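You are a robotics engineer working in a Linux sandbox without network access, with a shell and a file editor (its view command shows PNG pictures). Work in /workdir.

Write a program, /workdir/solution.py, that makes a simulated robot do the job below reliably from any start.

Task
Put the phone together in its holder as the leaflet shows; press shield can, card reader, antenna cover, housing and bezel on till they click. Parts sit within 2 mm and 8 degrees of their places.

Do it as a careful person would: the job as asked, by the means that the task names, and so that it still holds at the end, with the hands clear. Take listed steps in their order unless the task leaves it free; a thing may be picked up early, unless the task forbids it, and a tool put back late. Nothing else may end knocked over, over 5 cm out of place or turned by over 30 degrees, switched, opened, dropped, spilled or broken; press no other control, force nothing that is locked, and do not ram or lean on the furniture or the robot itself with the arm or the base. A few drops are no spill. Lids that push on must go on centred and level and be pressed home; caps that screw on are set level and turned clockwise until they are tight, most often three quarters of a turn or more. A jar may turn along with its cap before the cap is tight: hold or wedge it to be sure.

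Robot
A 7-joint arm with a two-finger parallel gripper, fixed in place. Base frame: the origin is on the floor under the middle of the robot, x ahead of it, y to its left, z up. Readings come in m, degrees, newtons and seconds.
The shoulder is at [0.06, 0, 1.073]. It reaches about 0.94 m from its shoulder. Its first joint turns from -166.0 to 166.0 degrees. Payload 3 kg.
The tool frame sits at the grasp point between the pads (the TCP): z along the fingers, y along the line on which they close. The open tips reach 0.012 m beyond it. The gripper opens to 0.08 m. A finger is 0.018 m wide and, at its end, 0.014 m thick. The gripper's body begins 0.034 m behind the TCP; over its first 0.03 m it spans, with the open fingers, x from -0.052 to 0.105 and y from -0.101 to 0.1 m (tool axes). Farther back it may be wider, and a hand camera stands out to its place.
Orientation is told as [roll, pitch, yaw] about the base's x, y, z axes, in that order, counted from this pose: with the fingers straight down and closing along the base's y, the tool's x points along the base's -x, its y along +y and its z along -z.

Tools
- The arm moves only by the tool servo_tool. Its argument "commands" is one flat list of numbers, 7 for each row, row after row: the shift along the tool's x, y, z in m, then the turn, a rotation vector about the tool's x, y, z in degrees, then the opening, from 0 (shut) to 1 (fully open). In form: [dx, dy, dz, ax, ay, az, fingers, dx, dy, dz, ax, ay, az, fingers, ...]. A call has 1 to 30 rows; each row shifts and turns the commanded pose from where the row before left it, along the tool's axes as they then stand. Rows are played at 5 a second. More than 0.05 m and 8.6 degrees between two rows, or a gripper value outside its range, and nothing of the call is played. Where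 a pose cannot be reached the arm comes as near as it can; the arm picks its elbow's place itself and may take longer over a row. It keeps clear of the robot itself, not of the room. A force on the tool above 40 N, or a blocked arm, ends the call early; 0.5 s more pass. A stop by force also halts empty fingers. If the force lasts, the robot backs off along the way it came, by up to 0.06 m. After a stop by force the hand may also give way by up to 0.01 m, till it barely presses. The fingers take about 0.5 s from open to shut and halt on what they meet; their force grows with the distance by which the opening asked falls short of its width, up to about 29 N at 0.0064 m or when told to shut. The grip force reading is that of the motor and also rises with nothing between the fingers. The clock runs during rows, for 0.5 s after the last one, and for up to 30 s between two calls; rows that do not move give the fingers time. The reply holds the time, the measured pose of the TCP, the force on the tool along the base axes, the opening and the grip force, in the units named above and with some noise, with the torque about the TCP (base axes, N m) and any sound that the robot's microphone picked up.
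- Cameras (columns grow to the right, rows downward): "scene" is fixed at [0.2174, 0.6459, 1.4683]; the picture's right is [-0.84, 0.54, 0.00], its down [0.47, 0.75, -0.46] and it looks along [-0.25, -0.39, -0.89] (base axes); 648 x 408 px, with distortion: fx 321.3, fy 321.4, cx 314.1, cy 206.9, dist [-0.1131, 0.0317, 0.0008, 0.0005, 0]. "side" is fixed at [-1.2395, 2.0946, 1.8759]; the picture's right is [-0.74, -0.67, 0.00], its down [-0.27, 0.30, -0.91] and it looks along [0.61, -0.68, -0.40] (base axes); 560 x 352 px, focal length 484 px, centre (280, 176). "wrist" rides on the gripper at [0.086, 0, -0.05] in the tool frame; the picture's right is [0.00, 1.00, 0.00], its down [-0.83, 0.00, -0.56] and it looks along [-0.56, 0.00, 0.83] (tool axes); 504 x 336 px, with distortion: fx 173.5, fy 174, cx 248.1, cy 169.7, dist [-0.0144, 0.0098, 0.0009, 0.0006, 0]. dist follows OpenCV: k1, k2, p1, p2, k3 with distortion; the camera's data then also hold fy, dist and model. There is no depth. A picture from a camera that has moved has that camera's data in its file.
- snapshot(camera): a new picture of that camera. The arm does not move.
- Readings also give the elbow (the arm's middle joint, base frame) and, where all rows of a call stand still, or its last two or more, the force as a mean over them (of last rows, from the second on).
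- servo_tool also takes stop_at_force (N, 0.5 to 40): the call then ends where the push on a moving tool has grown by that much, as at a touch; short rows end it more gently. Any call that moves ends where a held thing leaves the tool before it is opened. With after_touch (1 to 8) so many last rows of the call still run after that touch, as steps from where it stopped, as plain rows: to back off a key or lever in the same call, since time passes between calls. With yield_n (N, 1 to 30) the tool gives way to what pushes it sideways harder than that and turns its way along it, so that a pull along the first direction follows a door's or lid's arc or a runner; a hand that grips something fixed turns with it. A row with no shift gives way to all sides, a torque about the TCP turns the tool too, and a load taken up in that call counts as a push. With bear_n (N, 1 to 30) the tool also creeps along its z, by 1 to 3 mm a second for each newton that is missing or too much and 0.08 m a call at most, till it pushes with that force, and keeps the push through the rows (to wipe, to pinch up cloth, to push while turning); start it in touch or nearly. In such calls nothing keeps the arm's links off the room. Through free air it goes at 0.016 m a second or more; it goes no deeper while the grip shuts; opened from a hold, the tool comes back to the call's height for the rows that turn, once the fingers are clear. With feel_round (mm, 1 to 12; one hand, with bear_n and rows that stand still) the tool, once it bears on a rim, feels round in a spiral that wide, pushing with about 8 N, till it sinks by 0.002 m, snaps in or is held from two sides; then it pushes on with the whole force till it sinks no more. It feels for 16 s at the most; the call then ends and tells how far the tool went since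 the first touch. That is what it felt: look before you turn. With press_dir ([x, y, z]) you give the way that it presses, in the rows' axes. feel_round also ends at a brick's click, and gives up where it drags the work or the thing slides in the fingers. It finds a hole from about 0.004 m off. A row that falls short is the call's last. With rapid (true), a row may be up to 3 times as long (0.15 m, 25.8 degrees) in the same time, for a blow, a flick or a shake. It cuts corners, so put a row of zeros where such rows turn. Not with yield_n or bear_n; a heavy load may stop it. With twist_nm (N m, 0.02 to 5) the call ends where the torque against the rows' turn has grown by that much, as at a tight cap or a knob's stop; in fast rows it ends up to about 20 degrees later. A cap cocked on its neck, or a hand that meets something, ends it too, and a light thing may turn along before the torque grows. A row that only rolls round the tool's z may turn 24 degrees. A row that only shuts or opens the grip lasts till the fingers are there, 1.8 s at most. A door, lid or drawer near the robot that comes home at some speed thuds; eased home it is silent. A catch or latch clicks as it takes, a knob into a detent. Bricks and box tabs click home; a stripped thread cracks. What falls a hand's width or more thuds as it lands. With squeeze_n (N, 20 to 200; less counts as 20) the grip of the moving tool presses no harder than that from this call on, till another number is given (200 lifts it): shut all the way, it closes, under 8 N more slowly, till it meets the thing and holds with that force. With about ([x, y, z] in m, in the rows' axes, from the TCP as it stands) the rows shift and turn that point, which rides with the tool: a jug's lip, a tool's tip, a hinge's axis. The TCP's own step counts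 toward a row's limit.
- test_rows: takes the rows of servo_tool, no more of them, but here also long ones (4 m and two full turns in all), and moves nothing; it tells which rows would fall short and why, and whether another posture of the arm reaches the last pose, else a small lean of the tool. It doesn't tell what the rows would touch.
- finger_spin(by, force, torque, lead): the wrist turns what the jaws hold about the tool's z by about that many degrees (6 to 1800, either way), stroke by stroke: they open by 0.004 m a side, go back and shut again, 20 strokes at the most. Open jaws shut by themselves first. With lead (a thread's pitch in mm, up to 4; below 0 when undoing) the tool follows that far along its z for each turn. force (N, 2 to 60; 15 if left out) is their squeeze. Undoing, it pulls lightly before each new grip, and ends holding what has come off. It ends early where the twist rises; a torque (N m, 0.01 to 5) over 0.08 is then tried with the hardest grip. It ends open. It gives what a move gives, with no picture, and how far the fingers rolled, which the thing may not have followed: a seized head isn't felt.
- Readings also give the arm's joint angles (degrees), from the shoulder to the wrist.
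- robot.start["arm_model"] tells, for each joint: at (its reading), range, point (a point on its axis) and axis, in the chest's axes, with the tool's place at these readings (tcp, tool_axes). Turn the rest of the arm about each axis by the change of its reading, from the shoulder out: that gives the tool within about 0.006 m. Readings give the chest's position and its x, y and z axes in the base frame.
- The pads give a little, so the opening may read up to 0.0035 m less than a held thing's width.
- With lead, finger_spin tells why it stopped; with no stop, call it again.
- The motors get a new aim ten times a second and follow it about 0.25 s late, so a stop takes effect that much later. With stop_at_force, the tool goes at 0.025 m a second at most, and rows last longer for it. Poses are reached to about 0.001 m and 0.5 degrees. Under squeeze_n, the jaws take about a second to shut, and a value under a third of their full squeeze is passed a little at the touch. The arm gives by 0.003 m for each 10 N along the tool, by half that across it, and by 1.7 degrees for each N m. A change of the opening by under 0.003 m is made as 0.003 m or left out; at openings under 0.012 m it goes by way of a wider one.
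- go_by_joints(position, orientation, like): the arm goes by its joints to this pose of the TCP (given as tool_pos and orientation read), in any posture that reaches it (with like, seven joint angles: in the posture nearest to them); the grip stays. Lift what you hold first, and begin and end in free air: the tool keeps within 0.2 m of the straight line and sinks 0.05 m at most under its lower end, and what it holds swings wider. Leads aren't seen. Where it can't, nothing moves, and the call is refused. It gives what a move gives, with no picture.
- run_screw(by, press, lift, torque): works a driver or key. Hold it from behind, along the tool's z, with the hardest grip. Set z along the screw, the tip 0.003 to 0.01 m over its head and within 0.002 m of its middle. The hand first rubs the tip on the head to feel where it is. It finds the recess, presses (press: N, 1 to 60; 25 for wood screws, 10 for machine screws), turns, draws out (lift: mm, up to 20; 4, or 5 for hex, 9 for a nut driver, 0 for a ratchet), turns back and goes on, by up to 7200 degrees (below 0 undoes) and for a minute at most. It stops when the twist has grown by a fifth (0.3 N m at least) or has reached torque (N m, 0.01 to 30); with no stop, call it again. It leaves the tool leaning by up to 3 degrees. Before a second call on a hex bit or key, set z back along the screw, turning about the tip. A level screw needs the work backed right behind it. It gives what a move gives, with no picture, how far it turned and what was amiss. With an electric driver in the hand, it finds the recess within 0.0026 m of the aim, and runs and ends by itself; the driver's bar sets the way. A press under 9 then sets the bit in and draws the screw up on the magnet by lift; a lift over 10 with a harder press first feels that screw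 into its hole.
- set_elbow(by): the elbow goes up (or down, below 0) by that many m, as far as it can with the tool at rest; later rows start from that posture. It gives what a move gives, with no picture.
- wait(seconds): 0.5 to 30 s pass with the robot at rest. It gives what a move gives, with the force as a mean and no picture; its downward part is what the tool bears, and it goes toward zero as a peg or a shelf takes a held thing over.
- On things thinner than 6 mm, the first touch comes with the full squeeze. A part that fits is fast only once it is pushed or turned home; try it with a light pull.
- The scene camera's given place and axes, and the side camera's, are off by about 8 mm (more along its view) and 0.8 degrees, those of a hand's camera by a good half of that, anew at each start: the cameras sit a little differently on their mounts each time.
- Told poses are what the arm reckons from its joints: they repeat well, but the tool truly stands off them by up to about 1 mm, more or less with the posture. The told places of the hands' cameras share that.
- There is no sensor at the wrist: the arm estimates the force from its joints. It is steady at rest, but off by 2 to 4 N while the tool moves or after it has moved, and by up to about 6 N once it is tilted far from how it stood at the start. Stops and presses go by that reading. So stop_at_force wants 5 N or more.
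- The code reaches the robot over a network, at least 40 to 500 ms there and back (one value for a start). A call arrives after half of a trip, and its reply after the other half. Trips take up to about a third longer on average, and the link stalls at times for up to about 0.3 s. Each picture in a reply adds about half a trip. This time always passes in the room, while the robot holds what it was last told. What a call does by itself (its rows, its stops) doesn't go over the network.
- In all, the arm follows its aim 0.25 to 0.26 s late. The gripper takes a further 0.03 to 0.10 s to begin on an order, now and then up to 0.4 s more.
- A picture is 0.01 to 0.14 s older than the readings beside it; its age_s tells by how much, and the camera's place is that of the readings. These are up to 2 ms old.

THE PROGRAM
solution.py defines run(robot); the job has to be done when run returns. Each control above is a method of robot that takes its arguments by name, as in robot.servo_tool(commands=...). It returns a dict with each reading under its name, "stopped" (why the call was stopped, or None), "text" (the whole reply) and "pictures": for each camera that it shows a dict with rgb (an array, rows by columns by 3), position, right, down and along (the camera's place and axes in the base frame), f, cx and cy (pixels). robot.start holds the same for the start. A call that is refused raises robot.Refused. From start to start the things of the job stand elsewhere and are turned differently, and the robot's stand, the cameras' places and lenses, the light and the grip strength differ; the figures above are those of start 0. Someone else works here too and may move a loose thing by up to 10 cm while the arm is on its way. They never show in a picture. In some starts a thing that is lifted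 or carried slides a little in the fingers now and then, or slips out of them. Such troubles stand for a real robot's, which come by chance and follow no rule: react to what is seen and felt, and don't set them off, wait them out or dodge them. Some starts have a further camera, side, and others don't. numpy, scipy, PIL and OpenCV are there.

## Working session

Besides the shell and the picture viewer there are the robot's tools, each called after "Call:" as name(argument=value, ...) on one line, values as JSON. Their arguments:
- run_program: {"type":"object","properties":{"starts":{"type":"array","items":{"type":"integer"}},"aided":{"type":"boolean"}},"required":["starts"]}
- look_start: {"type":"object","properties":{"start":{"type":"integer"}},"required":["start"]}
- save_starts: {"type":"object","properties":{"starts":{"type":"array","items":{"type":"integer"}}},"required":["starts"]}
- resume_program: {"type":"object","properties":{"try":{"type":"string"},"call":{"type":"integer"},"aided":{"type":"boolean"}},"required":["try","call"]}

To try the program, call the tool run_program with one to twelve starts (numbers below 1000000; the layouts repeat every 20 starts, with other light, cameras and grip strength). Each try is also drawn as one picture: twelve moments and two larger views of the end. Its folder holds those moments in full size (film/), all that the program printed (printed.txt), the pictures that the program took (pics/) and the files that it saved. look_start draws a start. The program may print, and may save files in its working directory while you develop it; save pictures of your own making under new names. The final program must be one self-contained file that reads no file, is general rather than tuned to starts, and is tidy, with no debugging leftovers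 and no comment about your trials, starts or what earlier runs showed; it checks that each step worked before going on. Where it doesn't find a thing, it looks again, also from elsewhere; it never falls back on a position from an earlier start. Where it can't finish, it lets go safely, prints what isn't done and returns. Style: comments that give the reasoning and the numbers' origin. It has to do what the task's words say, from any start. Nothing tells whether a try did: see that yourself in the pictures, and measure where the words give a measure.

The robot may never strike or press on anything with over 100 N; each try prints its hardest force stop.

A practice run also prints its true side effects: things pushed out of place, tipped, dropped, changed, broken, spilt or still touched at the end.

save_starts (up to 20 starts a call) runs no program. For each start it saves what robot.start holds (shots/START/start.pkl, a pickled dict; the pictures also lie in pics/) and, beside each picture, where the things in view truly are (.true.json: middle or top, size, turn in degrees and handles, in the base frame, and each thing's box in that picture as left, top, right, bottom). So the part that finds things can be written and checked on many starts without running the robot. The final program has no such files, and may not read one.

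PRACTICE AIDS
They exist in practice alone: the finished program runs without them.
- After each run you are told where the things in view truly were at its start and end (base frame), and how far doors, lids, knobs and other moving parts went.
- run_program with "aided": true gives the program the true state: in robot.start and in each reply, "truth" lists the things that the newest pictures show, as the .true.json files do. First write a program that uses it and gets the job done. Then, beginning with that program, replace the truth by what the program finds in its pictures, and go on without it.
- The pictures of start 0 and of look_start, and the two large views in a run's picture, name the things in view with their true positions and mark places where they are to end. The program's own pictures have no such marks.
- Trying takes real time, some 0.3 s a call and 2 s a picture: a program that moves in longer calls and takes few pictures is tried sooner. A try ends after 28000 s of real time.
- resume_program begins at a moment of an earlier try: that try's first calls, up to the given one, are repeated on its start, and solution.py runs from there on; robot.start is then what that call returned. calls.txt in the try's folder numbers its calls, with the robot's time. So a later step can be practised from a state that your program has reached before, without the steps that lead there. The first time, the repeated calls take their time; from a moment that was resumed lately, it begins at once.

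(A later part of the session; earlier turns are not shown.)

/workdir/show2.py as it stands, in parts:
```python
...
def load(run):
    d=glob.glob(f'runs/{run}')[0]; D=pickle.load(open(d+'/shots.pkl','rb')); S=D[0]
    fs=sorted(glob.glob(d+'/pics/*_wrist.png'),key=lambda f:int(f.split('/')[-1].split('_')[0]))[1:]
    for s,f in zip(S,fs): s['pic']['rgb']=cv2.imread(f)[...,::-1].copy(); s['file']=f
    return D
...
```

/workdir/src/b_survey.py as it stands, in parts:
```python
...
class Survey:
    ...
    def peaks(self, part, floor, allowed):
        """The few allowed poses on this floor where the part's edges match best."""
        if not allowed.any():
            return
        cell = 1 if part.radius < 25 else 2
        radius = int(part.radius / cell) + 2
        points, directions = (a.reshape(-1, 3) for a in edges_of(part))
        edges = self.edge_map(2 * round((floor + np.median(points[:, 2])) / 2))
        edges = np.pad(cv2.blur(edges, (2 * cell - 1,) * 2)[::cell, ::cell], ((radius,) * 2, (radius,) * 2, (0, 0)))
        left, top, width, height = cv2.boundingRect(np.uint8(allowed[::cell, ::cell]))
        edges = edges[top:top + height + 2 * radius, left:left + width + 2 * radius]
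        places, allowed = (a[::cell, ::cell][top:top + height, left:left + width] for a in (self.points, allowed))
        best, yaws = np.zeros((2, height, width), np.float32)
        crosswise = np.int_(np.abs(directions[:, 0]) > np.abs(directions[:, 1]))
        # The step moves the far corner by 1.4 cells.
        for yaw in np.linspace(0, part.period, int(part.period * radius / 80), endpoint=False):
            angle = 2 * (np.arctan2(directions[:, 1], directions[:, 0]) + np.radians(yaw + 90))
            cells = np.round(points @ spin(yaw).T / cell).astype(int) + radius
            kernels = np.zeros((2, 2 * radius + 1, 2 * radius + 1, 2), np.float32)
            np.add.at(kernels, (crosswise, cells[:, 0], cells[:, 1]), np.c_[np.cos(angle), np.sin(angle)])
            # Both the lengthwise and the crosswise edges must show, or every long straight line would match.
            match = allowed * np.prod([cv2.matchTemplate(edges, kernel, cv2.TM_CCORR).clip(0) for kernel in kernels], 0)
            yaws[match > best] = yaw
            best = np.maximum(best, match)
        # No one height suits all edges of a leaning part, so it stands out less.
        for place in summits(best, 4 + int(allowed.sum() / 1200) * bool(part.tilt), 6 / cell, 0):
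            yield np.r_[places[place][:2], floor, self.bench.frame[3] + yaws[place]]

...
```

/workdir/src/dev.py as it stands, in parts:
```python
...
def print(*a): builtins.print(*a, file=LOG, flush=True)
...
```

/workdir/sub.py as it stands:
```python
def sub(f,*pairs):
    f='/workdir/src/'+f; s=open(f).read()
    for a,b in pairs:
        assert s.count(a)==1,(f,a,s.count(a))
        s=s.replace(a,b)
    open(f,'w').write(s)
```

```bash
cd /workdir; cat src/e_job.py
```

```text
# ---------------------------------------------------------------- the job
CRUISE = 63  # the TCP above the mat: the fingertips then pass 7 mm over the finished phone
LIKELY, SURE = 0.5, 0.9  # likenesses: bare mat stays under 0.3, upright parts seen close pass 1.2
EMPTY = 1.5  # empty fingers read 0, the thinnest part 3
SPRING = 1.3  # a part that clicks rests this much higher till it is pressed
CHAMFER = 2.1  # on a pocket's chamfer a part stands 1.3 mm to this high, on the ribs higher
# The chamfers catch a part from 1.2 mm off, so the search for a pocket takes steps of that size.
SEARCH = sorted(lattice(*[np.arange(-1, 2)] * 2) * 1.2, key=np.linalg.norm)[:5]
SPIRAL = np.array([spin(angle)[:, 0] * angle / 288 for angle in range(0, 721, 30)])  # two turns, out to 2.5 mm


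class Job:
    def __init__(self, robot):
        self.robot, self.arm = robot, Arm(robot)
        self.mount = np.zeros(6)
        self.bench = None
        self.off_plate = None  # the frame's pose less that of the holder's plate
        self.held = None  # the grip, while there is a part in it
        self.lead = 0  # how far the held part's underside lies under the fingertips
        self.rejected = Counter()  # how often each part has failed the check since it was put in
        self.earlier = {}  # for each set of stations, its first views and the parts known then
        self.start_afresh()

    def start_afresh(self):
        """Forgets what was learnt while a part was being sought and gripped."""
        self.spill = None  # where it slipped out of the fingers
        self.sought = False  # whether the bench was surveyed for it
        self.misses = 0  # how often in vain
        self.looked = []  # where it was sought close up
        self.failed = set()  # grips that met something else

    # ------------------------------------------------------------ getting about
    def travel(self, tcp, heading, lean=0):
        """Up, over everything and round to this heading; the hand turns only where it has room."""
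        arm, bench = self.arm, self.bench
        tcp = np.r_[tcp[:2], max(tcp[2], self.cruise())]
        self.lift()
        start, end = bench.open_spot(arm.tcp), bench.open_spot(tcp)
        if np.linalg.norm(start - arm.tcp) > 2:
            arm.move(start)
        # A leaning hand that turned would swing the whole wrist about, so it turns upright.
        if abs(arm.lean) > 2:
            arm.move(start, arm.heading)
        arm.move(end, heading)
        if lean:
            arm.move(end, heading, lean)
        if np.linalg.norm(tcp - end) > 0:
            arm.move(tcp)

    def cruise(self):
        """The TCP's height for getting about; a part that fell may stand up over the holder."""
        return self.bench.mat[2] + CRUISE + self.lead + (0 if self.spill is None else 15)

    def lift(self):
        by = self.cruise() - self.arm.tcp[2]
        if by > 3:
            self.arm.rise(by, 10)

    def vantage(self, point, heading, height=CRUISE, back=86):
        """The TCP and heading nearest to those with the point this far behind the TCP."""
        heading = self.arm.turnable(point, heading)
        wish = np.r_[point[:2], self.bench.mat[2] + height] + spin(heading)[:, 0] * back
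        tcp = self.bench.open_spot(wish)
        return tcp, self.arm.turnable(tcp, heading), np.linalg.norm(tcp - wish)

    def look(self, point, heading, height=CRUISE, back=86):
        """A picture of the point; with back at 86 the camera is straight above it."""
        self.travel(*self.vantage(point, heading, height, back)[:2])
        return self.arm.view(self.mount)

    def probe(self, tcp, heading, lean=0, doubt=3):
        """Shut fingers feel for a surface that they should meet at this TCP; by how much it is higher."""
        self.arm.opening = 0
        self.travel(tcp, heading, lean)
        self.arm.move(tcp + UP * (min(doubt, 10) + 7))
        return self.arm.touch(tcp[2], beyond=doubt)

    # ------------------------------------------------------------ getting to know the bench
    def find_bench(self):
        """The mat from afar, then the holder and the leaflet from above."""
        arm = self.arm
        views = [View(self.robot.start["pictures"][name]) for name in ("scene", "wrist")]
        mat, fit = find_mat(views)
        dbg('mat', mat, fit)
        # A mat in full view scores about 1; otherwise the hand camera sweeps round the robot.
        for bearing in arm.bearing(arm.tcp) + np.array([0, -45, -90, 45, 90]):
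            if fit > 0.6:
                break
            arm.move(np.r_[arm.shoulder[:2] + 450 * spin(bearing)[:2, 0], arm.tcp[2]], bearing)
            views.append(arm.view(self.mount))
            mat, fit = find_mat(views)
        if fit <= 0.6:
            raise Trouble("the mat is nowhere to be seen")
        mat[3] = arm.bearing(mat) - 90 + wrap(mat[3] - arm.bearing(mat) + 90, 180)
        bench = self.bench = Bench(arm, mat)
        # Across at the present height first: the leaflet stands 265 tall.
        tcp, heading, _ = self.vantage(placed((0, -120, 0), mat), mat[3] + 90, 230)
        arm.move(np.r_[tcp[:2], max(tcp[2], arm.tcp[2])], heading)
        views = [self.look(placed((x, y, 0), mat), mat[3] + 90, 230) for x, y in ((0, -120), (0, -40))]
        edges = outline(HOLDER, 20)
        fits = [climb(lambda poses: edge_score(views[0], edges, poses), mat + (0, 0, 0, turn), (30, 30, 25, 6), (3, 3, 5, 1))
                for turn in (0, 180)]
        dbg('holder', fits)
        bench.set_frame(max(fits, key=lambda fit: fit[1])[0])
        bench.leaflet = find_leaflet(views, bench.mat)[0]
        return views

    def calibrate_camera(self, overviews):
        """The gold dots from four sides give the camera's mount, a touch gives their height."""
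        bench = self.bench
        ahead, middle = bench.mat[3] + 90, placed(GOLD_DOTS.mean(0), bench.frame)
        views = []
        for turns in ((-90, 0, 90, 180), (135, 45, -45)):
            views += [self.look(middle, ahead + turn, back=back) for turn in turns for back in (0, 64)]
            # The dots also settle which way round the frame lies.
            mount, frame, good = max((calibrate(views, self.mount, bench.frame + (0, 0, 0, turn)) for turn in (0, 180)),
                                     key=lambda fit: fit[2])
            if good >= 12:
                break
        else:
            raise Trouble("the frame's gold dots do not show")
        middle = placed(GOLD_DOTS.mean(0), frame)
        bench.set_frame(frame)
        # The empty battery pocket is bare deck; the pictures' guess of its height is good to 10 mm.
        self.arm.opening = 0
        self.travel(middle, ahead + 90)
        self.arm.touch(middle[2] + TIPS, beyond=20)
        self.arm.rise(5)
        self.arm.touch(self.arm.tcp[2] - 5, beyond=20)
        frame[2] = self.arm.tcp[2] - TIPS - DECK
        self.mount, frame, good = calibrate(views, mount, frame)
        bench.set_frame(frame)
        bench.leaflet, fit = find_leaflet([view.remount(self.mount) for view in overviews], bench.mat)
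        self.off_plate = frame - self.plate()
        dbg('cal', self, good, fit)

    def plate(self):
        bench = self.bench
        ahead = min(bench.mat[3] + np.array([0, 180]), key=lambda heading: abs(wrap(heading - self.arm.heading)))
        return fit_plate([self.look(bench.frame, ahead + turn, 90) for turn in (0, 180)], bench.frame)

    def follow_holder(self):
        """The mat is loose, and turning or sliding a part can shift it by a few mm with all that is on it."""
        bench = self.bench
        shift = self.plate() + self.off_plate - bench.frame
        bench.set_frame(bench.frame + shift)
        bench.loose = {name: (part, pose + shift) for name, (part, pose) in bench.loose.items()}
        dbg('follow', self, shift)

    # ------------------------------------------------------------ finding a part
    def survey(self):
        """Looks all over the bench, and notes the parts that lie upright on the mat.

        Gives the survey, the first views from the same places, and the parts known then or now.
        """
        bench, xs = self.bench, (-180, -70, 70, 180)
        stations = ([(x, -130, 90, 90) for x in xs] + [(x, -30, 90, 90) for x in xs[::-1]]
                    + [(-15, -40, 0, 78), (15, 40, 180, 78)] + [(x, 130, 270, 90) for x in xs])
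        dx, dy = ((0, 0), (30, 25), (-30, -25))[self.misses % 3]  # if need be, again from elsewhere
        self.sought = bool(self.earlier)
        views = [self.look(placed((x + dx, y + dy, 0), bench.mat), bench.mat[3] + turn, height)
                 for x, y, turn, height in stations]
        survey = Survey(views, bench, bench.mat, np.divide(MAT, 2) + (80, 50), 10)
        bench.loose.clear()
        # Best likenesses are dealt first. A faint part shows up once the others are accounted for.
        for _ in range(2):
            for likeness, part, pose in survey.sightings([p for p in PARTS if p not in bench.fitted and p.name not in bench.loose]):
                if likeness > LIKELY and part.name not in bench.loose and not bench.taken(part, pose):
                    bench.loose[part.name] = part, pose
                    dbg('found', part, pose, likeness)
        dbg('survey', self)
        earlier, known = self.earlier.setdefault((dx, dy), (views, bench.known()))
        return survey, earlier, known + bench.known()

    def close_up(self, part, pose, heading):
        """A survey of the place from as nearly above it, and as near this heading, as there is room for."""
        back = 86 - max(0, part.radius - 12)  # the picture ends 20 mm behind the spot under the camera
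        turn = min(TURNS, key=lambda turn: self.vantage(pose, heading + turn, back=back)[2] + abs(turn) / 6)
        # From so near, markings score 1.5 or more, a plain underside 0.7 at most.
        return Survey([self.look(pose, heading + turn, back=back)], self.bench, pose, (12, 12), part.radius + 2, markings=1)

    def inspect(self, part, look, pose):
        """A close look where the part seemed to lie in this way; if it is there, it is noted anew."""
        bench, close_ups = self.bench, []
        bench.loose.pop(part.name, None)
        plan = bench.best_grip(look, pose, self.failed)
        # Seen from the heading of the grip, what is left of the camera's errors cancels.
        heading = plan[0].tool(plan[1])[1] if plan else self.arm.heading
        expected = bench.on_mat(look, pose) and not self.sought
        marked = [part] if expected else [look for look in part.looks if look.seat]
        for turn in (0, 90):
            close_ups.append(self.close_up(part, pose, heading + turn))
            for name, (other, was) in bench.loose.items():
                if np.linalg.norm(was[:2] - pose[:2]) < part.radius + other.radius + 30:
                    now, likeness = close_ups[-1].judge(other, was)
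                    bench.loose[name] = other, now if likeness > SURE else was
            sightings = close_ups[-1].sightings(marked, not expected)
            if sightings and sightings[0][0] > SURE:
                break
        else:
            sightings = [sighting for view in close_ups for sighting in view.sightings(part.looks, True)]
        likeness, look, pose = max(sightings, key=lambda sighting: sighting[0], default=(0, look, pose))
        dbg('found', look, pose, likeness)
        dbg('inspect', self, look, pose, likeness)
        # A touch tells a part from a print or a shadow, and gives its height. There is no call for it
        # where the part lies as expected, and one that plainly leans would only slide off.
        real = likeness > SURE and look.seat
        spared = real and (not self.failed if look.tilt else expected and bench.on_mat(look, pose))
        way = likeness > LIKELY and not spared and bench.onto(look, pose)
        if way:
            high = self.probe(*way, doubt=look.height + 5)
            real = pose[2] + look.height + high > bench.under_fingers(*way[:2], part) + 0.9
            dbg('feel', self, high, pose[2] + look.height + high - bench.under_fingers(*way[:2], part))
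            if not look.tilt and (high > 1.5 or not bench.on_mat(look, pose)):
                pose = pose + (0, 0, high, 0)
        if real:
            bench.loose[part.name] = look, pose
        return real

    def locate(self, part):
        """The part, the way up that it lies, and its pose."""
        bench = self.bench
        if part.name in bench.loose and self.inspect(part, *bench.loose[part.name]):
            return bench.loose[part.name]
        survey, earlier, known = self.survey()
        if part.name in bench.loose and self.inspect(part, *bench.loose[part.name]):
            return bench.loose[part.name]
        for pose in survey.changes(earlier, known, part):
            dbg('try', self, part, pose, -1)
            if self.inspect(part, part, pose):
                return bench.loose[part.name]

        def promise(sighting):
            """A part lands near where it fell, markings seldom mislead, and a place that led nowhere is less likely."""
            likeness, look, pose = sighting
            fell_here = self.spill is not None and np.linalg.norm(pose[:2] - self.spill[:2]) < part.radius + 45
            in_vain = sum(np.linalg.norm(pose[:2] - place) < 10 for place in self.looked)
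            return likeness + 0.5 * fell_here + 0.3 * bool(look.seat) - 0.25 * in_vain

        # It may lie where another part lay or lies. The holder is full of look-alikes, so they get only half of the looks.
        tried, looks = {False: [], True: []}, [look for look in part.looks if look.seat or not look.tilt]
        for _, look, pose in sorted(survey.sightings(looks, True), key=promise, reverse=True):
            places = tried[pose[2] > bench.mat[2]]
            if len(places) < 6 and all(np.linalg.norm(pose[:2] - place) > 10 for place in places):
                places.append(pose[:2])
                self.looked.append(pose[:2])
                dbg('try', self, look, pose, _)
                if self.inspect(part, look, pose):
                    return bench.loose[part.name]
        self.misses += 1
        raise Trouble("it is nowhere to be seen")

    # ------------------------------------------------------------ handling a part
    def pick(self, grip, pose):
        arm, bench, part = self.arm, self.bench, grip.part
        tcp, heading = grip.tool(pose)
        on_mat = bench.on_mat(part, pose)
        # Off the mat, the fingertips must not sink into a pocket, or they would close on its ribs.
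        lowest = -1.5 if on_mat else max(0, bench.under_fingers(tcp, heading, part, grip.span, grip.opening) - pose[2])
        arm.opening = grip.opening
        self.travel(tcp, heading, grip.lean)
        arm.move(tcp + UP * (max(PLATE_TOP, part.height) + 6), heading, grip.lean)
        arm.move(arm.tcp - UP * 4, step=2)
        high = max(lowest, arm.touch(tcp[2] + max(0, lowest), beyond=2) + max(0, lowest))
        dbg('pick', self, grip, pose, high, tcp)
        del bench.loose[part.name]
        if high > (2 if on_mat else part.height - 1.5):
            self.failed.add(grip)
            raise Trouble("a finger met something beside it")
        floor = tcp[2] + high
        # Only a part bound for its seat has to stick out under the fingertips.
        lead = 0.5 if bench.rank(grip, pose) is None else max(0.5, part.tip)
        # The joints lag by about 0.5 mm; a second step the same way makes up for the first one's lag.
        for above in (5, 2, 0):
            arm.move(np.r_[tcp[:2], floor + lead + above], step=4)
        arm.grip(0)
        dbg('grip', self, arm.width, arm.tcp[2] - floor, arm.tcp - tcp)
        if arm.width < EMPTY:
            if not on_mat:
                self.failed.add(grip)
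            raise Trouble("the fingers are empty")
        if arm.width > grip.span + 3:
            self.failed.add(grip)
            arm.grip(grip.opening)
            raise Trouble("the fingers caught something beside it")
        self.held, self.lead = grip, arm.tcp[2] - (floor if on_mat else tcp[2])
        self.rejected[part] = 0
        self.start_afresh()

    def release(self):
        """Takes the touch's load off first, or the fingers would sink and wedge as they open."""
        self.arm.rise(1.5)
        self.arm.grip(min(80, self.arm.width + 4.5))
        self.held, self.lead = None, 0
        self.lift()

    def put_aside(self):
        grip = self.held
        self.lift()
        pose = self.bench.free_pose(grip)
        tcp, heading = grip.tool(pose)
        self.travel(tcp, heading, grip.lean)
        self.arm.move(tcp + UP * (self.lead + 16))
        high = self.arm.touch(tcp[2] + self.lead, beyond=self.lead + 3)
        dbg('aside', self, high)
        self.release()
        self.bench.loose[grip.part.name] = grip.part, pose

    def turn_over(self):
        """Held by one end in leaning fingers, the part hangs aslant once they are upright.

        Drawn over the mat's edge, it then swivels between the pads till it trails behind them.
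        """
        arm, grip = self.arm, self.held
        length = grip.part.size[1]
        self.lead = length * np.sin(np.radians(HOOK_LEAN))
        path, heading = self.bench.hook_path(grip)
        self.travel(path[0], heading)
        arm.move(path[0] + UP * 8)
        for tcp in path:
            arm.move(tcp, step=2)
        self.held = Grip(grip.part, grip.turn, -length / 2 - 6, 0, grip.gap)
        dbg('turned', self)

    def insert(self):
        """Lowers the held part into its place, feeling round for it if need be; whether it went in."""
        arm, grip, part, width = self.arm, self.held, self.held.part, self.arm.width
        tcp, heading = grip.tool(self.bench.seat(part))
        tcp[2] += self.lead + SPRING * part.clicks
        # Where the fingertips land first, on the ribs or on a later part, it has to drop the rest of the way.
        short = max(0, self.bench.under_fingers(tcp, heading, part, grip.span + 2, grip.span) + TIPS - tcp[2])
        tcp[2] += short
        self.travel(tcp, heading)
        dbg('hover', self, part)
        # The pads give by up to 1 mm; any other width means that the part is askew or has slid.
        if abs(arm.width - width) > 0.6 or not -1.8 < arm.width - grip.span < 0.5:
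            return False
        arm.move(tcp + UP * 12, heading)
        for offset in SEARCH:
            arm.move(np.r_[tcp[:2] + spin(heading)[:2, :2] @ offset, max(arm.tcp[2] - 4, tcp[2] + 6)], step=2.5)
            high = arm.touch(tcp[2])
            dbg('put', self, offset, high, tcp)
            if SEATED < high < CHAMFER - short and not arm.snapped:
                # A firmer push makes the arm give sideways; the rest is done once the part is free.
                arm.rise(3)
                high = arm.touch(tcp[2], beyond=4, force=10)
                dbg('put', self, offset, high, tcp)
            if high < max(SEATED, CHAMFER - short) or arm.snapped:
                return True
            if high > RIBS + 2:  # it has tilted in the fingers
                return False
            arm.rise(7)
        return False

    def bring(self, part):
        """One go at taking the part to its place; False where it only got into a better position."""
        bench = self.bench
        look, pose = self.locate(part)
        # It may have fallen in by itself; and one failed check is no reason yet to pull it out.
        if look == part and bench.in_place(part, pose) and self.rejected[part] < 2:
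            del bench.loose[part.name]
            return True
        plan = bench.best_grip(look, pose, self.failed)
        if plan is None:
            self.slide_clear(look, pose)
            return False
        self.pick(*plan)
        suited = bench.rank(*plan) is not None
        if suited and not look.seat:
            self.turn_over()
        elif suited and self.insert():
            self.release()
            return True
        self.put_aside()
        # The frame is light, and a tug at it can shake parts out of their pockets.
        if pose[2] > bench.mat[2] or (suited and look.seat):
            self.check(bench.uncovered())
        return False

    def slide_clear(self, part, pose):
        """Where no grip has room, shut fingers on the part's top draw it into the open."""
        bench = self.bench
        self.failed.clear()
        del bench.loose[part.name]
        way = bench.onto(part, pose)
        shift = way and bench.way_out(part, pose, *way)
        if shift is None:
            raise Trouble("the fingers have no room beside it")
        self.probe(*way, doubt=part.height if part.tilt else 3)
        # 6 N are more than the force reading may be off, so the fingers follow a part that slides down an edge.
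        self.arm.drag(np.linspace(0, shift, int(np.linalg.norm(shift) / 2)), bear_n=6)
        dbg('slid', self, shift)
        bench.loose[part.name] = part, pose + (*shift, 0)

    # ------------------------------------------------------------ checking and pressing
    def shows_in_place(self, part):
        """Whether the part shows upright in its place, from one of two sides."""
        seat, heading = self.bench.seat(part), self.arm.heading
        for turn in (0, 90):
            pose, likeness = self.close_up(part, seat, heading + turn).judge(part, seat + (0, 0, SPRING * part.clicks, 0))
            dbg('seat', self, part, local(pose[:3], seat), pose[3] - seat[3], likeness)
            if likeness > LIKELY and self.bench.in_place(part, pose):
                return True
        return False

    def seated(self, part):
        """Whether the part looks and feels to be in its place; if so, the fingers are left on it.

        The pockets leave 0.5 mm of play, so a part at the right height is also in the right place.
        """
        way = self.bench.over_seat(part)
        if not self.shows_in_place(part):
            return False
        high = self.probe(*way)
        dbg('top', self, high)
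        if SEATED < high < RIBS + 1.5:  # it sits on a rib, and a little rubbing finds the pocket
            self.arm.drag(SPIRAL)
            high = self.probe(*way)
            dbg('rubbed', self, high)
        return abs(high) < (CHAMFER if part.clicks else CHAMFER / 2)

    def reject(self, part):
        self.bench.loose[part.name] = part, self.bench.seat(part)
        self.rejected[part] += 1

    def check(self, parts):
        """Those of these fitted parts that have left their places are due again."""
        for part in parts:
            if not self.seated(part):
                self.bench.fitted.remove(part)
                self.reject(part)

    def secure(self, part):
        """Checks the part just put in, and presses it home if it is one that clicks; whether all is well."""
        if self.seated(part):
            if not part.clicks:
                return True
            self.arm.press()
        if not self.arm.snapped:
            self.reject(part)
        return self.arm.snapped

    def let_go(self):
        """Frees the hand after trouble: what it still holds goes on the mat, unless it has clicked in."""
        arm, width = self.arm, np.inf
        if self.held:
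            while arm.width < width - 0.5:  # fingers that have just lost the part are still on their way
                width = arm.width
                arm.grip(0)
            if arm.width < EMPTY:
                self.held, self.lead, self.spill = None, 0, arm.tcp
            elif arm.snapped:
                self.release()
            else:
                self.put_aside()
        self.lift()

    def missing(self):
        return [part for part in PARTS if not self.bench or part not in self.bench.fitted]

    def assemble(self):
        """Always the first part that is not in. One that fell on its back may take six goes."""
        arm, bench, goes, current = self.arm, self.bench, Counter(), None
        while self.missing():
            part = self.missing()[0]
            goes[part] += 1
            if goes[part] > 24:
                raise Trouble(f"the {part.name} would not go in")
            try:
                self.let_go()
                if goes[part] > 2:
                    self.follow_holder()
                if part != current:
                    current, arm.snapped = part, False
                    self.start_afresh()
                    self.check([other for other in bench.uncovered() if bench.covers(part, other)])
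                # What has clicked is home, and must not be pulled at again.
                elif arm.snapped or (self.bring(part) and (arm.snapped or self.secure(part))):
                    bench.fitted.append(part)
            except Trouble as trouble:
                print(f"{part.name}: {trouble}")
                dbg('trouble', self, part)
                goes[part] += 2

    def run(self):
        try:
            self.calibrate_camera(self.find_bench())
            self.assemble()
        except Trouble as trouble:
            print(f"Stopped: {trouble}. Not fitted:", ", ".join(part.name for part in self.missing()))
        if self.bench:
            with suppress(Trouble):
                self.let_go()
                self.arm.rise(60, 20)


def run(robot):
    Job(robot).run()
```

```bash
cd /workdir; cat x4.py; cat src/dev.py; cat build.sh; for d in runs/027_*; do echo == $d; tail -4 $d/log.txt | cut -c1-250; tail -5 $d/printed.txt | cut -c1-250; done
```

```text
# ---- development only: practises turning parts over
import os
STATE['cap']=1500
VAR={'v':0}
def hook_path(self, grip):
    part=grip.part; v=VAR['v']
    radius=max(6, part.size[1] - part.height / 2 - 1); drop=4+0.6*part.height
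    angles=np.radians(np.arange(30,151,15))
    if v:
        drop+=3; angles=np.linspace(np.radians(30),np.arccos(max(-.87,-(5+radius/6)/radius)),8)
    if v==2:
        radius=max(6,radius-VAR['extra'])
    arc = np.c_[radius * np.cos(angles) - 7, 0 * angles, TIPS + np.maximum(2, radius * np.sin(angles) - drop)]
    arc = np.r_[[arc[0] + (6, 0, 0)], arc]
    edges = [np.r_[placed((end * MAT[0] / 2, y, 0), self.mat), self.mat[3] + 90 - 90 * end] for end in (1, -1) for y in range(-75, 61, 15)]
    def merit(edge):
        room = min(self.clearance(tcp, edge[3], 0, grip.span, part) for tcp in placed(arc, edge))
        return min(room, 10) - np.linalg.norm(edge[:3] - self.arm.tcp) / 200
    edge = max(edges, key=merit)
    return placed(arc, edge), edge[3]
Bench.hook_path=hook_path
def turn_over(self):
    arm, grip = self.arm, self.held
    length = grip.part.size[1]
    self.lead = length * np.sin(np.radians(HOOK_LEAN))
    path, heading = self.bench.hook_path(grip)
    self.travel(path[0], heading)
    arm.move(path[0] + UP * 8); VAR['F']=F=[]; f0=None
    for tcp in path:
        arm.move(tcp, step=2); f=np.array(self.robot.last['wrist_force'])@spin(heading)
        if f0 is None: f0=np.array([f[0],0,0])
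        F.append('%.0f/%.0f'%((f-f0)[0],f[2]))
    self.held = Grip(grip.part, grip.turn, -length / 2 - 6, 0, grip.gap)
Job.turn_over=turn_over
def assemble(J):
    B,A=J.bench,J.arm; J.survey(); rng=np.random.default_rng(int(abs(B.frame.sum())*1e4))
    w=np.array([1,1,1,1,1,.5,1,3,1,1,1.5,0,1.5])
    for k in rng.choice(13,12,replace=False,p=w/w.sum()):
        p=PARTS[k]; J.start_afresh(); flips=0; VAR['v']=rng.integers(3)
        for go in range(6):
            try:
                J.let_go(); look,pose=J.locate(p)
                if flips>=2 and look.seat or flips>=4: break
                was=TRUTH[p.name]['tilt']
                if look.seat and B.on_mat(look,pose):
                    if tuple(p.size)!=tuple(p.looks[1].size): pose=pose+(0,0,0,90)
                    look=p.looks[1]
                VAR['extra']=2*(VAR['v']==2 and look.size[1]>15)
                if not look.seat: look=replace(look,shifts=(look.size[1]/2-3-VAR['extra'],))
                B.loose[p.name]=look,pose
                plan=B.best_grip(look,pose,J.failed)
                if plan is None: break
                J.pick(*plan)
                if B.rank(*plan) is None or look.seat: J.put_aside(); continue
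                flips+=1; res='ok'
                try: J.turn_over(); J.put_aside(); J.look(B.loose[p.name][1],A.heading)
                except Trouble as e: res='LOST'; J.let_go()
                f=B.frame.copy(); now=TRUTH[p.name]['tilt']; J.follow_holder()
                print('FLIP v%d %s %d->%d %s moved %.1f err %s F'%(VAR['v'],p.name,was,now,res,np.hypot(*(B.frame-f)[:2]),terr('phone frame',B.frame)),*VAR['F'])
            except Trouble as e: print('trouble',e)
Job.assemble=assemble


# ================= development only =================
import pickle, time, traceback
np.set_printoptions(suppress=True, linewidth=200, precision=1)
import builtins
LOG = open('log.txt', 'w')
def print(*a): builtins.print(*a, file=LOG, flush=True)
TRUTH, SHOTS, STATE = {}, [], {'clock': 0, 'calls': 0}
class Spy:
    def __init__(s, robot):
        s.r = robot; s.start = robot.start; s.Refused = robot.Refused; s.note(robot.start)
    def note(s, r):
        for t in r.get('truth') or []: TRUTH[t['name']] = t
        STATE['clock'] = r.get('clock', STATE['clock']); STATE['calls'] += 1; s.last = r if 'wrist_force' in r else s.last
        if 'heard' in r['text'] and 'snap' not in r['text']: print('   HEARD', [l for l in r['text'].split('\n') if 'heard' in l])
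        if 'out of reach' in r['text'] or (r.get('stopped') and 'as was asked' not in r['stopped']): print('   STOP', [l for l in r['text'].split('\n') if 'reach' in l or 'stopped' in l], r['joint angles'], r['orientation'])
        return r
    def servo_tool(s, **k):
        if STATE['clock'] > STATE.get('cap', 4000): raise RuntimeError('dev time cap')
        return s.note(STATE.get('chaos', lambda f, k: f(**k))(s.r.servo_tool, k))
    def snapshot(s, **k): return s.note(s.r.snapshot(**k))
_view = Arm.view
def view(self, mount):
    v = _view(self, mount)
    SHOTS.append(dict(pic={k: x for k, x in v.picture.items() if k != 'rgb'}, tcp=v.tcp, axes=v.tool_axes, mount=mount, truth=dict(TRUTH), width=self.width, call=STATE['calls'] - 1))
    return v
Arm.view = view
def tp(name):
    t = TRUTH.get(name)
    return None if t is None else np.r_[np.array(t['centre'][:2]) * 1000, t['foot_top_z'][0] * 1000, t['yaw']]
def terr(name, pose, period=360):
    t = tp(name)
    if t is None: return ''
    return '%s %.0f t%d' % (local(t[:3], pose), wrap(t[3] - pose[3], period), TRUTH[name]['tilt'])
def sight(J, p, q, like):
    n = p.name; t = tp(n); true = '' if t is None else ' true at %s t%d' % (np.round(local(t[:3], J.bench.mat)), TRUTH[n]['tilt'])
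    return '%s %s%s %s like %.2f at %s' % (n, 'up' if p.seat else 'over', '/%d' % p.tilt if p.tilt else '', np.round(p.size), like, np.round(local(q[:3], J.bench.mat))) + true
def dbg(kind, *a):
    if kind == 'found':
        STATE.setdefault('like', {})[a[0].name] = a[2]; return
    if kind == 'marks':
        STATE['marks'] = a[1]; return
    if kind == 'touch':
        if a[1] < 99 and abs(a[0] - a[1]) >= .4: print('   TOUCH again', round(a[1], 1), round(a[0], 1))
        return
    J = a[0]; out = None
    if kind == 'cal':
        l = TRUTH.get('phone leaflet'); e = ''
        if l:
            lt = np.r_[(np.array(l['centre']) * 1000 - spin(l['yaw'])[:, 1] * 96.5)[:2], 740, l['yaw']]; e = (local(J.bench.leaflet[:3], lt)[:2], round(J.bench.leaflet[3] - lt[3], 1))
        out = (a[1], J.mount, J.bench.frame, terr('phone frame', J.bench.frame), J.off_plate, 'leaf', round(a[2], 2), e); STATE['job'] = J
    elif kind == 'survey':
        STATE['missing'] = [p.name for p in PARTS if p.name not in J.bench.loose and p not in J.bench.fitted]
        out = ['missing', STATE['missing'], 'low', [(n, round(float(STATE['like'][n]), 2)) for n in J.bench.loose if STATE['like'][n] < .8]]
        out += [(p.name, terr(p.name, q, p.period)) for p, q in J.bench.loose.values() if tp(p.name) is not None and np.hypot(*(tp(p.name) - q)[:2]) > 3]
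    elif kind in ('inspect', 'try'):
        if kind == 'inspect' and a[1].seat and J.bench.on_mat(a[1],a[2]) and a[3] > SURE: return
        out = [sight(J, *a[1:])]
    elif kind == 'follow': out = (np.round(a[1] @ np.eye(4), 1)[[0, 1, 3]], terr('phone frame', J.bench.frame))
    elif kind == 'turned': out = ('w %.1f' % J.arm.width,)
    elif kind == 'pick':
        g = a[1]; out = (g.part.name.upper(), 'like %.2f' % STATE['like'][g.part.name], 't%g s%g l%g g%g' % (g.turn, g.shift, g.lean, g.gap), J.bench.rank(g, a[2]), terr(g.part.name, a[2], g.part.period), 'floor %.1f' % a[3], (J.arm.tcp - a[4])[:2])
    elif kind == 'grip': out = ('w %.1f lead %.1f' % a[1:3], a[3][:2])
    elif kind == 'hover': out = ('w %.1f' % J.arm.width,)
    elif kind == 'put': out = (a[1], 'high %.1f' % a[2], ((J.arm.tcp - a[3]) @ spin(J.bench.frame[3]))[:2])
    elif kind == 'seat': out = (a[2][:2], '%.1f like %.2f' % a[3:5], 'm%.1f' % STATE['marks'], terr(a[1].name, J.bench.seat(a[1]), a[1].period))
    elif kind in ('aside', 'top', 'rubbed', 'feel', 'slid'): out = np.round(a[1:], 1)
    elif kind == 'trouble': out = ('w %.1f' % J.arm.width, local(J.arm.tcp, J.bench.mat))
    else: out = a
    print('%4d %3d p%d %s' % (STATE['clock'], STATE['calls'] - 1, len(SHOTS), kind), *out)
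_run = run
def run(robot):
    t0 = time.time()
    spy = Spy(robot)
    try: _run(spy)
    except Exception: print(traceback.format_exc()[-900:])
    J = STATE.get('job')
    if J:
        spy.snapshot(camera='scene')
        print('FINAL', len(J.bench.fitted), [(p.name, terr(p.name, J.bench.seat(p), p.period)) for p in J.bench.fitted if tp(p.name) is not None and (np.abs(local(tp(p.name)[:3], J.bench.seat(p))).max() > 1.9 or TRUTH[p.name]['tilt'] or abs(wrap(tp(p.name)[3] - J.bench.frame[3], p.period)) > 4)])
    pickle.dump((SHOTS, J and J.bench.frame, J and J.bench.leaflet), open('shots.pkl', 'wb'))
    builtins.print('END', round(time.time() - t0), 's real', STATE['clock'], 's sim', STATE['calls'], 'calls')
#!/bin/bash
cd /workdir
cat src/a_head.py src/b_vision.py src/b_survey.py src/c_arm.py src/d_plan.py src/e_job.py > /tmp/all.py
if [ "$1" = final ]; then grep -v '^ *dbg(' /tmp/all.py > solution.py; else cat /tmp/all.py src/dev.py $1 > solution.py; fi
python -c "import ast;ast.parse(open('/workdir/solution.py').read())"; wc -l solution.py
== runs/027_start200
            ~~~~~~~~^~~~~~~~~~~~~~~~~~~~~~~~~~~~~~~~~~~~~~~~~~~~~~~~~~~~~~~~~~~~~~~~~~~~~~~~~~~~~~~~~~~~~~~~~~~~
ValueError: operands could not be broadcast together with shapes (0,0) (2,2) 

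FINAL 0 []
END 1513 s real 1293.3 s sim 601 calls
== runs/027_start201
            ~~~~~~~~^~~~~~~~~~~~~~~~~~~~~~~~~~~~~~~~~~~~~~~~~~~~~~~~~~~~~~~~~~~~~~~~~~~~~~~~~~~~~~~~~~~~~~~~~~~~
ValueError: operands could not be broadcast together with shapes (0,0) (2,2) 

FINAL 0 []
END 425 s real 282.6 s sim 122 calls
== runs/027_start202
                                                ^^^^^^^^^^^^^^^^^^^^^^^^^^^^^^^^^^
RuntimeError: dev time cap

FINAL 0 []
END 2369 s real 1527.2 s sim 584 calls
== runs/027_start203
            ~~~~~~~~^~~~~~~~~~~~~~~~~~~~~~~~~~~~~~~~~~~~~~~~~~~~~~~~~~~~~~~~~~~~~~~~~~~~~~~~~~~~~~~~~~~~~~~~~~~~
ValueError: operands could not be broadcast together with shapes (0,0) (2,2) 

FINAL 0 []
END 2382 s real 830.0 s sim 374 calls
== runs/027_start204
            ~~~~~~~~^~~~~~~~~~~~~~~~~~~~~~~~~~~~~~~~~~~~~~~~~~~~~~~~~~~~~~~~~~~~~~~~~~~~~~~~~~~~~~~~~~~~~~~~~~~~
ValueError: operands could not be broadcast together with shapes (0,0) (2,2) 

FINAL 0 []
END 2619 s real 1202.6 s sim 483 calls
== runs/027_start207
                                                ^^^^^^^^^^^^^^^^^^^^^^^^^^^^^^^^^^
RuntimeError: dev time cap

FINAL 0 []
END 3251 s real 1501.5 s sim 389 calls
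== runs/027_start210
            ~~~~~~~~^~~~~~~~~~~~~~~~~~~~~~~~~~~~~~~~~~~~~~~~~~~~~~~~~~~~~~~~~~~~~~~~~~~~~~~~~~~~~~~~~~~~~~~~~~~~
ValueError: operands could not be broadcast together with shapes (0,0) (2,2) 

FINAL 0 []
END 948 s real 753.8 s sim 378 calls
== runs/027_start211
                                                ^^^^^^^^^^^^^^^^^^^^^^^^^^^^^^^^^^
RuntimeError: dev time cap

FINAL 0 []
END 1162 s real 1502.6 s sim 655 calls
```

```bash
cd /workdir; tail -32 runs/027_start201/log.txt | cut -c1-220; echo; tail -22 runs/027_start210/log.txt | cut -c1-220
```

```text
   0   0 p0 mat [256. 580. 735. 138.] 1.0058422
   8   5 p2 holder [(array([250.8, 574.8, 741.2, -44.9]), np.float64(2.0359146805530206)), (array([250.8, 574.8, 741.2, 135.1]), np.float64(1.9475499771123248))]
  79  31 p12 cal 24 [-0.5 -0.3 -6.4  0.2  0.  -0.1] [251.5 576.2 747.6 -45.1] [-0.1 -0.5 17.4] 0 t0 [ 0.1 -0.1  0.  -0.1] leaf 0.74 (array([4.3, 3.5]), np.float64(-0.6))
 116  59 p26 survey missing [] low []
 160  65 p27 pick POUCH BATTERY like 1.92 t0 s0 l0 g4 None [-0.1 -0.2 -0.6] 90 t0 floor 0.1 [0.1 0.3]
 165  69 p27 grip w 47.4 lead 0.6 [ 0.2 -0.1]
 177  73 p27 aside 0.0
 199  83 p28 pick POUCH BATTERY like 2.01 t90 s21 l36 g4 -10 [ 0.5 -0.1 -0.6] 90 t0 floor -0.4 [-0.1 -0.4]
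 204  87 p28 grip w 51.2 lead 0.8 [ 0.5 -0.6]
 257 107 p28 aside -14.8
 270 116 p31 follow [ 0.1  0.1 -0.2] [-0.1 -0.7 17.4] 0 t0
FLIP v0 pouch battery 0->180 ok moved 0.2 err [-0.1 -0.7 17.4] 0 t0 F 0/5 11/10 12/17 5/18 1/12 1/4 -0/-1 1/-0 -2/2 -0/1
nd self.inspect(part, *bench.loose[part.name]):
                                    ~~~~~~~~~~~~^^^^^^^^^^^^^^^^^^^^^^^^^^^^^^^
  File "solution.py", line 1175, in inspect
    sightings = [sighting for view in close_ups for sighting in view.sightings(part.looks, True)]
                                                                ~~~~~~~~~~~~~~^^^^^^^^^^^^^^^^^^
  File "solution.py", line 580, in sightings
    for peak in self.peaks(part, bench.mat[2] + level * step, allowed):
                ~~~~~~~~~~^^^^^^^^^^^^^^^^^^^^^^^^^^^^^^^^^^^^^^^^^^^^
  File "solution.py", line 539, in peaks
    match = allowed * np.prod([cv2.matchTemplate(edges, kernel, cv2.TM_CCORR).clip(0) for kernel in kernels], 0)
            ~~~~~~~~^~~~~~~~~~~~~~~~~~~~~~~~~~~~~~~~~~~~~~~~~~~~~~~~~~~~~~~~~~~~~~~~~~~~~~~~~~~~~~~~~~~~~~~~~~~~
ValueError: operands could not be broadcast together with shapes (0,0) (2,2) 

FINAL 0 []

 688 346 p69 follow [0.  0.1 0. ] [ 0.6  0.3 17.9] -0 t0
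FLIP v2 main board 0->90 LOST moved 0.1 err [ 0.6  0.3 17.9] -0 t0 F 0/5 3/5 8/6 9/4 8/3 2/2 1/-0
 720 374 p83 survey missing ['main board'] low [('small camera', 0.56)] ('small camera', '[31.7 59.2 -1.1] -2 t132')
 720 374 p83 try main board up [50. 22.] like -1.00 at [242.  52.  -7.] true at [237.  55.  -7.] t90
    ~~~~~~~~~~~~~^^
  File "solution.py", line 1598, in assemble
    J.let_go(); look,pose=J.locate(p)
                          ~~~~~~~~^^^
  File "solution.py", line 1204, in locate
    if self.inspect(part, part, pose):
       ~~~~~~~~~~~~^^^^^^^^^^^^^^^^^^
  File "solution.py", line 1171, in inspect
    sightings = close_ups[-1].sightings(marked, not expected)
  File "solution.py", line 580, in sightings
    for peak in self.peaks(part, bench.mat[2] + level * step, allowed):
                ~~~~~~~~~~^^^^^^^^^^^^^^^^^^^^^^^^^^^^^^^^^^^^^^^^^^^^
  File "solution.py", line 539, in peaks
    match = allowed * np.prod([cv2.matchTemplate(edges, kernel, cv2.TM_CCORR).clip(0) for kernel in kernels], 0)
            ~~~~~~~~^~~~~~~~~~~~~~~~~~~~~~~~~~~~~~~~~~~~~~~~~~~~~~~~~~~~~~~~~~~~~~~~~~~~~~~~~~~~~~~~~~~~~~~~~~~~
ValueError: operands could not be broadcast together with shapes (0,0) (2,2) 

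FINAL 0 []
```

```bash
cd /workdir; cp -r src src_027; python - <<'E'
from sub import sub
sub('b_survey.py',('''        if not allowed.any():
            return
        cell = 1 if part.radius < 25 else 2
''','''        cell = 1 if part.radius < 25 else 2
        left, top, width, height = cv2.boundingRect(np.uint8(allowed[::cell, ::cell]))
        if not width:
            return
'''),('''        left, top, width, height = cv2.boundingRect(np.uint8(allowed[::cell, ::cell]))
        edges = edges[top''','''        edges = edges[top'''))
E
head -30 x1.py x2.py x3.py | cut -c1-200; python - <<'E'
import pickle
S,f,l=pickle.load(open('/workdir/runs/027_start202/shots.pkl','rb'))
print(S[-1]['truth']['main board'])
E
grep -n "main board\|MAIN BOARD" runs/027_start202/log.txt | cut -c1-200 | head -60
```

```text
==> x1.py <==
def body(J):
    a=J.arm; p=P['can']; g=Grip(p,90,0,0,4); J.bench.fitted=list(PARTS[:8])
    tcp,h=g.tool(J.bench.seat(p)); tcp[2]+=1.3+SPRING
    def s(tag): a.view(J.mount); print(tag,(a.tcp-tcp)@spin(J.bench.frame[3]),round(a.width,1),a.push,a.snaps,tr(J,'can','board'))
    s('down')
    a.grip(a.width+6); s('open')
    a.rise(3,1); s('up3')
    a.rise(10); s('up13')
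    J.lift(); s('up')

==> x2.py <==
def roll(J,grip):
    arm,bench,part=J.arm,J.bench,grip.part
    length=part.size[grip.turn//90%2]
    radius=length-part.height/2-1
    # the grip point: at the fingers' forward corner
    opts=[]
    for end in (1,-1):
        for y in range(-90,61,15):
            heading=bench.mat[3]+90-90*end
            edge=placed((end*MAT[0]/2,y,0),bench.mat)
            path=[edge+spin(heading)[:,0]*(radius*np.cos(a)-7)+UP*(TIPS+max(2,radius*np.sin(a)-4-part.height*.6)) for a in np.radians(np.arange(30,151,10))]
            opts.append((min(10,min(bench.clearance(t,heading,0,grip.span,part) for t in path[::4]))-np.linalg.norm(edge-arm.tcp)/200,heading,path))
    m,heading,path=max(opts,key=lambda o:o[0])
    start=path[0]+spin(heading)[:,0]*6
    J.travel(start,heading); arm.move(start+UP*8); arm.move(start,step=2)
    def s(tag):
        arm.view(J.mount); t=TRUTH[part.name]; print('  ',tag,'w %.1f'%arm.width,'tilt',t['tilt'],(np.array(t['centre'])*1000-arm.tcp)@spin(heading),J.robot.last['wrist_force'])
    s('start %.1f'%m)
    for i,t in enumerate(path):
        arm.move(t,step=2)
        if i%4==0: s(i)
    J.lift(); s('up')
def body(J):
    a=J.arm; b=J.bench
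    b.set_frame(b.frame); b.mat[3]=a.bearing(b.mat)-90+wrap(b.mat[3]-a.bearing(b.mat)+90,180)
    J.survey()
    for n in NAMES:
        p=P[n]
        try:
            J.locate(p); pose=b.loose[p]

==> x3.py <==
def body(J):
    B,A=J.bench,J.arm
    J.survey(); J.start_afresh()
    def moved(p,was):
        J.look(was,A.heading); t=tp(p.name); return 'moved',(t-was)[:3],'yaw %.0f'%wrap(t[3]-was[3]),'tilt',TRUTH[p.name]['tilt']
    for n in ('small','board','housing','reader','main'):
        p=P[n]
        try:
            look,pose=J.locate(p); was=tp(p.name)
            J.slide_clear(look,pose); print(n,*moved(p,was))
        except Trouble as e: print(n,e)
    for n,extra in (('earpiece',5),('can',5),('port',2.5),('motor',5)):
        p=P[n]
        try:
            look,pose=J.locate(p); was=tp(p.name)
            gs=[Grip(p,t,s*(p.size[t//90%2]/2+extra),0,4) for t in (0,180,90,270) for s in (1,-1)]
            g=next(g for g in gs if B.grip_room(g,pose)>2)
            J.pick(g,pose); J.lift(); A.move(A.tcp+(20,0,0)); print('w',A.width); J.put_aside(); print(n,*moved(p,B.loose[p.name][1]))
        except Trouble as e: print(n,e); J.let_go()
{'name': 'main board', 'centre': [0.589, -0.07, 0.743], 'size': [0.05, 0.022, 0.006], 'yaw': -173.0, 'tilt': 180, 'foot_top_z': [0.74, 0.746]}
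36: 511 230 p40 pick MAIN BOARD like 1.60 t270 s8 l36 g2 -10 [-0.2  0.2 -0.8] 0 t0 floor 0.4 [0.5 0.1]
40:FLIP v1 main board 0->139 LOST moved 0.5 err [ 1.3 -0.5 17.2] -0 t0 F 0/4 4/5 9/5 9/2 7/1 5/-1 4/-2 6/-1
41: 603 282 p56 survey missing ['main board'] low [('earpiece', 0.63)] ('earpiece', '[ 2.6 32.9 -0.8] -10 t90')
42: 603 282 p56 try main board up [50. 22.] like -1.00 at [237.  54.  -7.] true at [235.  57. -10.] t139
43: 652 286 p58 inspect main board over [50.  4.] like 0.81 at [227.  59.  -7.] true at [235.  57. -10.] t139
45: 706 296 p58 pick MAIN BOARD like 0.81 t0 s0 l0 g4 None [ 0.4 11.8  5.6] -1 t153 floor 19.6 [ 0.4 -1.1]
48: 759 329 p72 survey missing ['main board'] low [('earpiece', 0.6)] ('earpiece', '[ 2.9 33.  -0.8] -10 t90')
49: 759 329 p72 try main board up [50. 22.] like -1.00 at [245.  56.  -7.] true at [240.  58. -10.] t159
50: 808 333 p74 inspect main board over [50. 22.] like 0.91 at [239.  59.  -7.] true at [240.  58. -10.] t159
52: 867 343 p74 pick MAIN BOARD like 0.91 t90 s0 l0 g4 None [ 0.6  0.5 -6.5] 1 t159 floor 3.3 [0.3 0.8]
55: 895 359 p76 inspect main board over [50. 22.] like 1.32 at [189.  54.   0.] true at [191.  53.  -1.] t180
57: 923 368 p76 pick MAIN BOARD like 1.32 t90 s8 l36 g4 -10 [-0.   1.4 -0.8] 0 t180 floor 0.4 [ 0.2 -0.9]
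61:FLIP v1 main board 180->180 LOST moved 0.4 err [ 1.1 -0.1 17.2] -0 t0 F 0/3 6/6 13/8 9/4 7/-0 7/-3 6/-4
62:1009 419 p92 survey missing ['main board'] low [('shield can', 0.74), ('earpiece', 0.63)] ('earpiece', '[25.4 32.9 -0.8] -10 t90')
63:1009 419 p92 try main board up [50. 22.] like -1.00 at [251.  60.  -7.] true at [253.  63.  -8.] t180
64:1059 423 p94 inspect main board over [50. 22.] like 0.63 at [254.  64.  -7.] true at [253.  63.  -8.] t180
66:1113 431 p94 pick MAIN BOARD like 0.63 t90 s0 l0 g4 None [-0.1 -1.8 -0.8] -2 t180 floor 0.2 [-0.3 -0.6]
69:1143 446 p96 inspect main board over [50. 22.] like 1.36 at [192.  60.   0.] true at [193.  60.  -1.] t180
71:1171 455 p96 pick MAIN BOARD like 1.36 t90 s8 l36 g4 -10 [-0.3  1.  -0.8] 0 t180 floor 0.3 [-0.2 -0.1]
75:FLIP v1 main board 180->180 LOST moved 2.1 err [ 1.3  0.  17.2] -0 t0 F 0/4 6/7 11/8 15/8 10/7 9/3 9/-0
90:1376 564 p118 survey missing ['main board'] low [('loudspeaker', 0.51)] ('loudspeaker', '[ -9.7 -49.3  -0.8] 79 t158')
```

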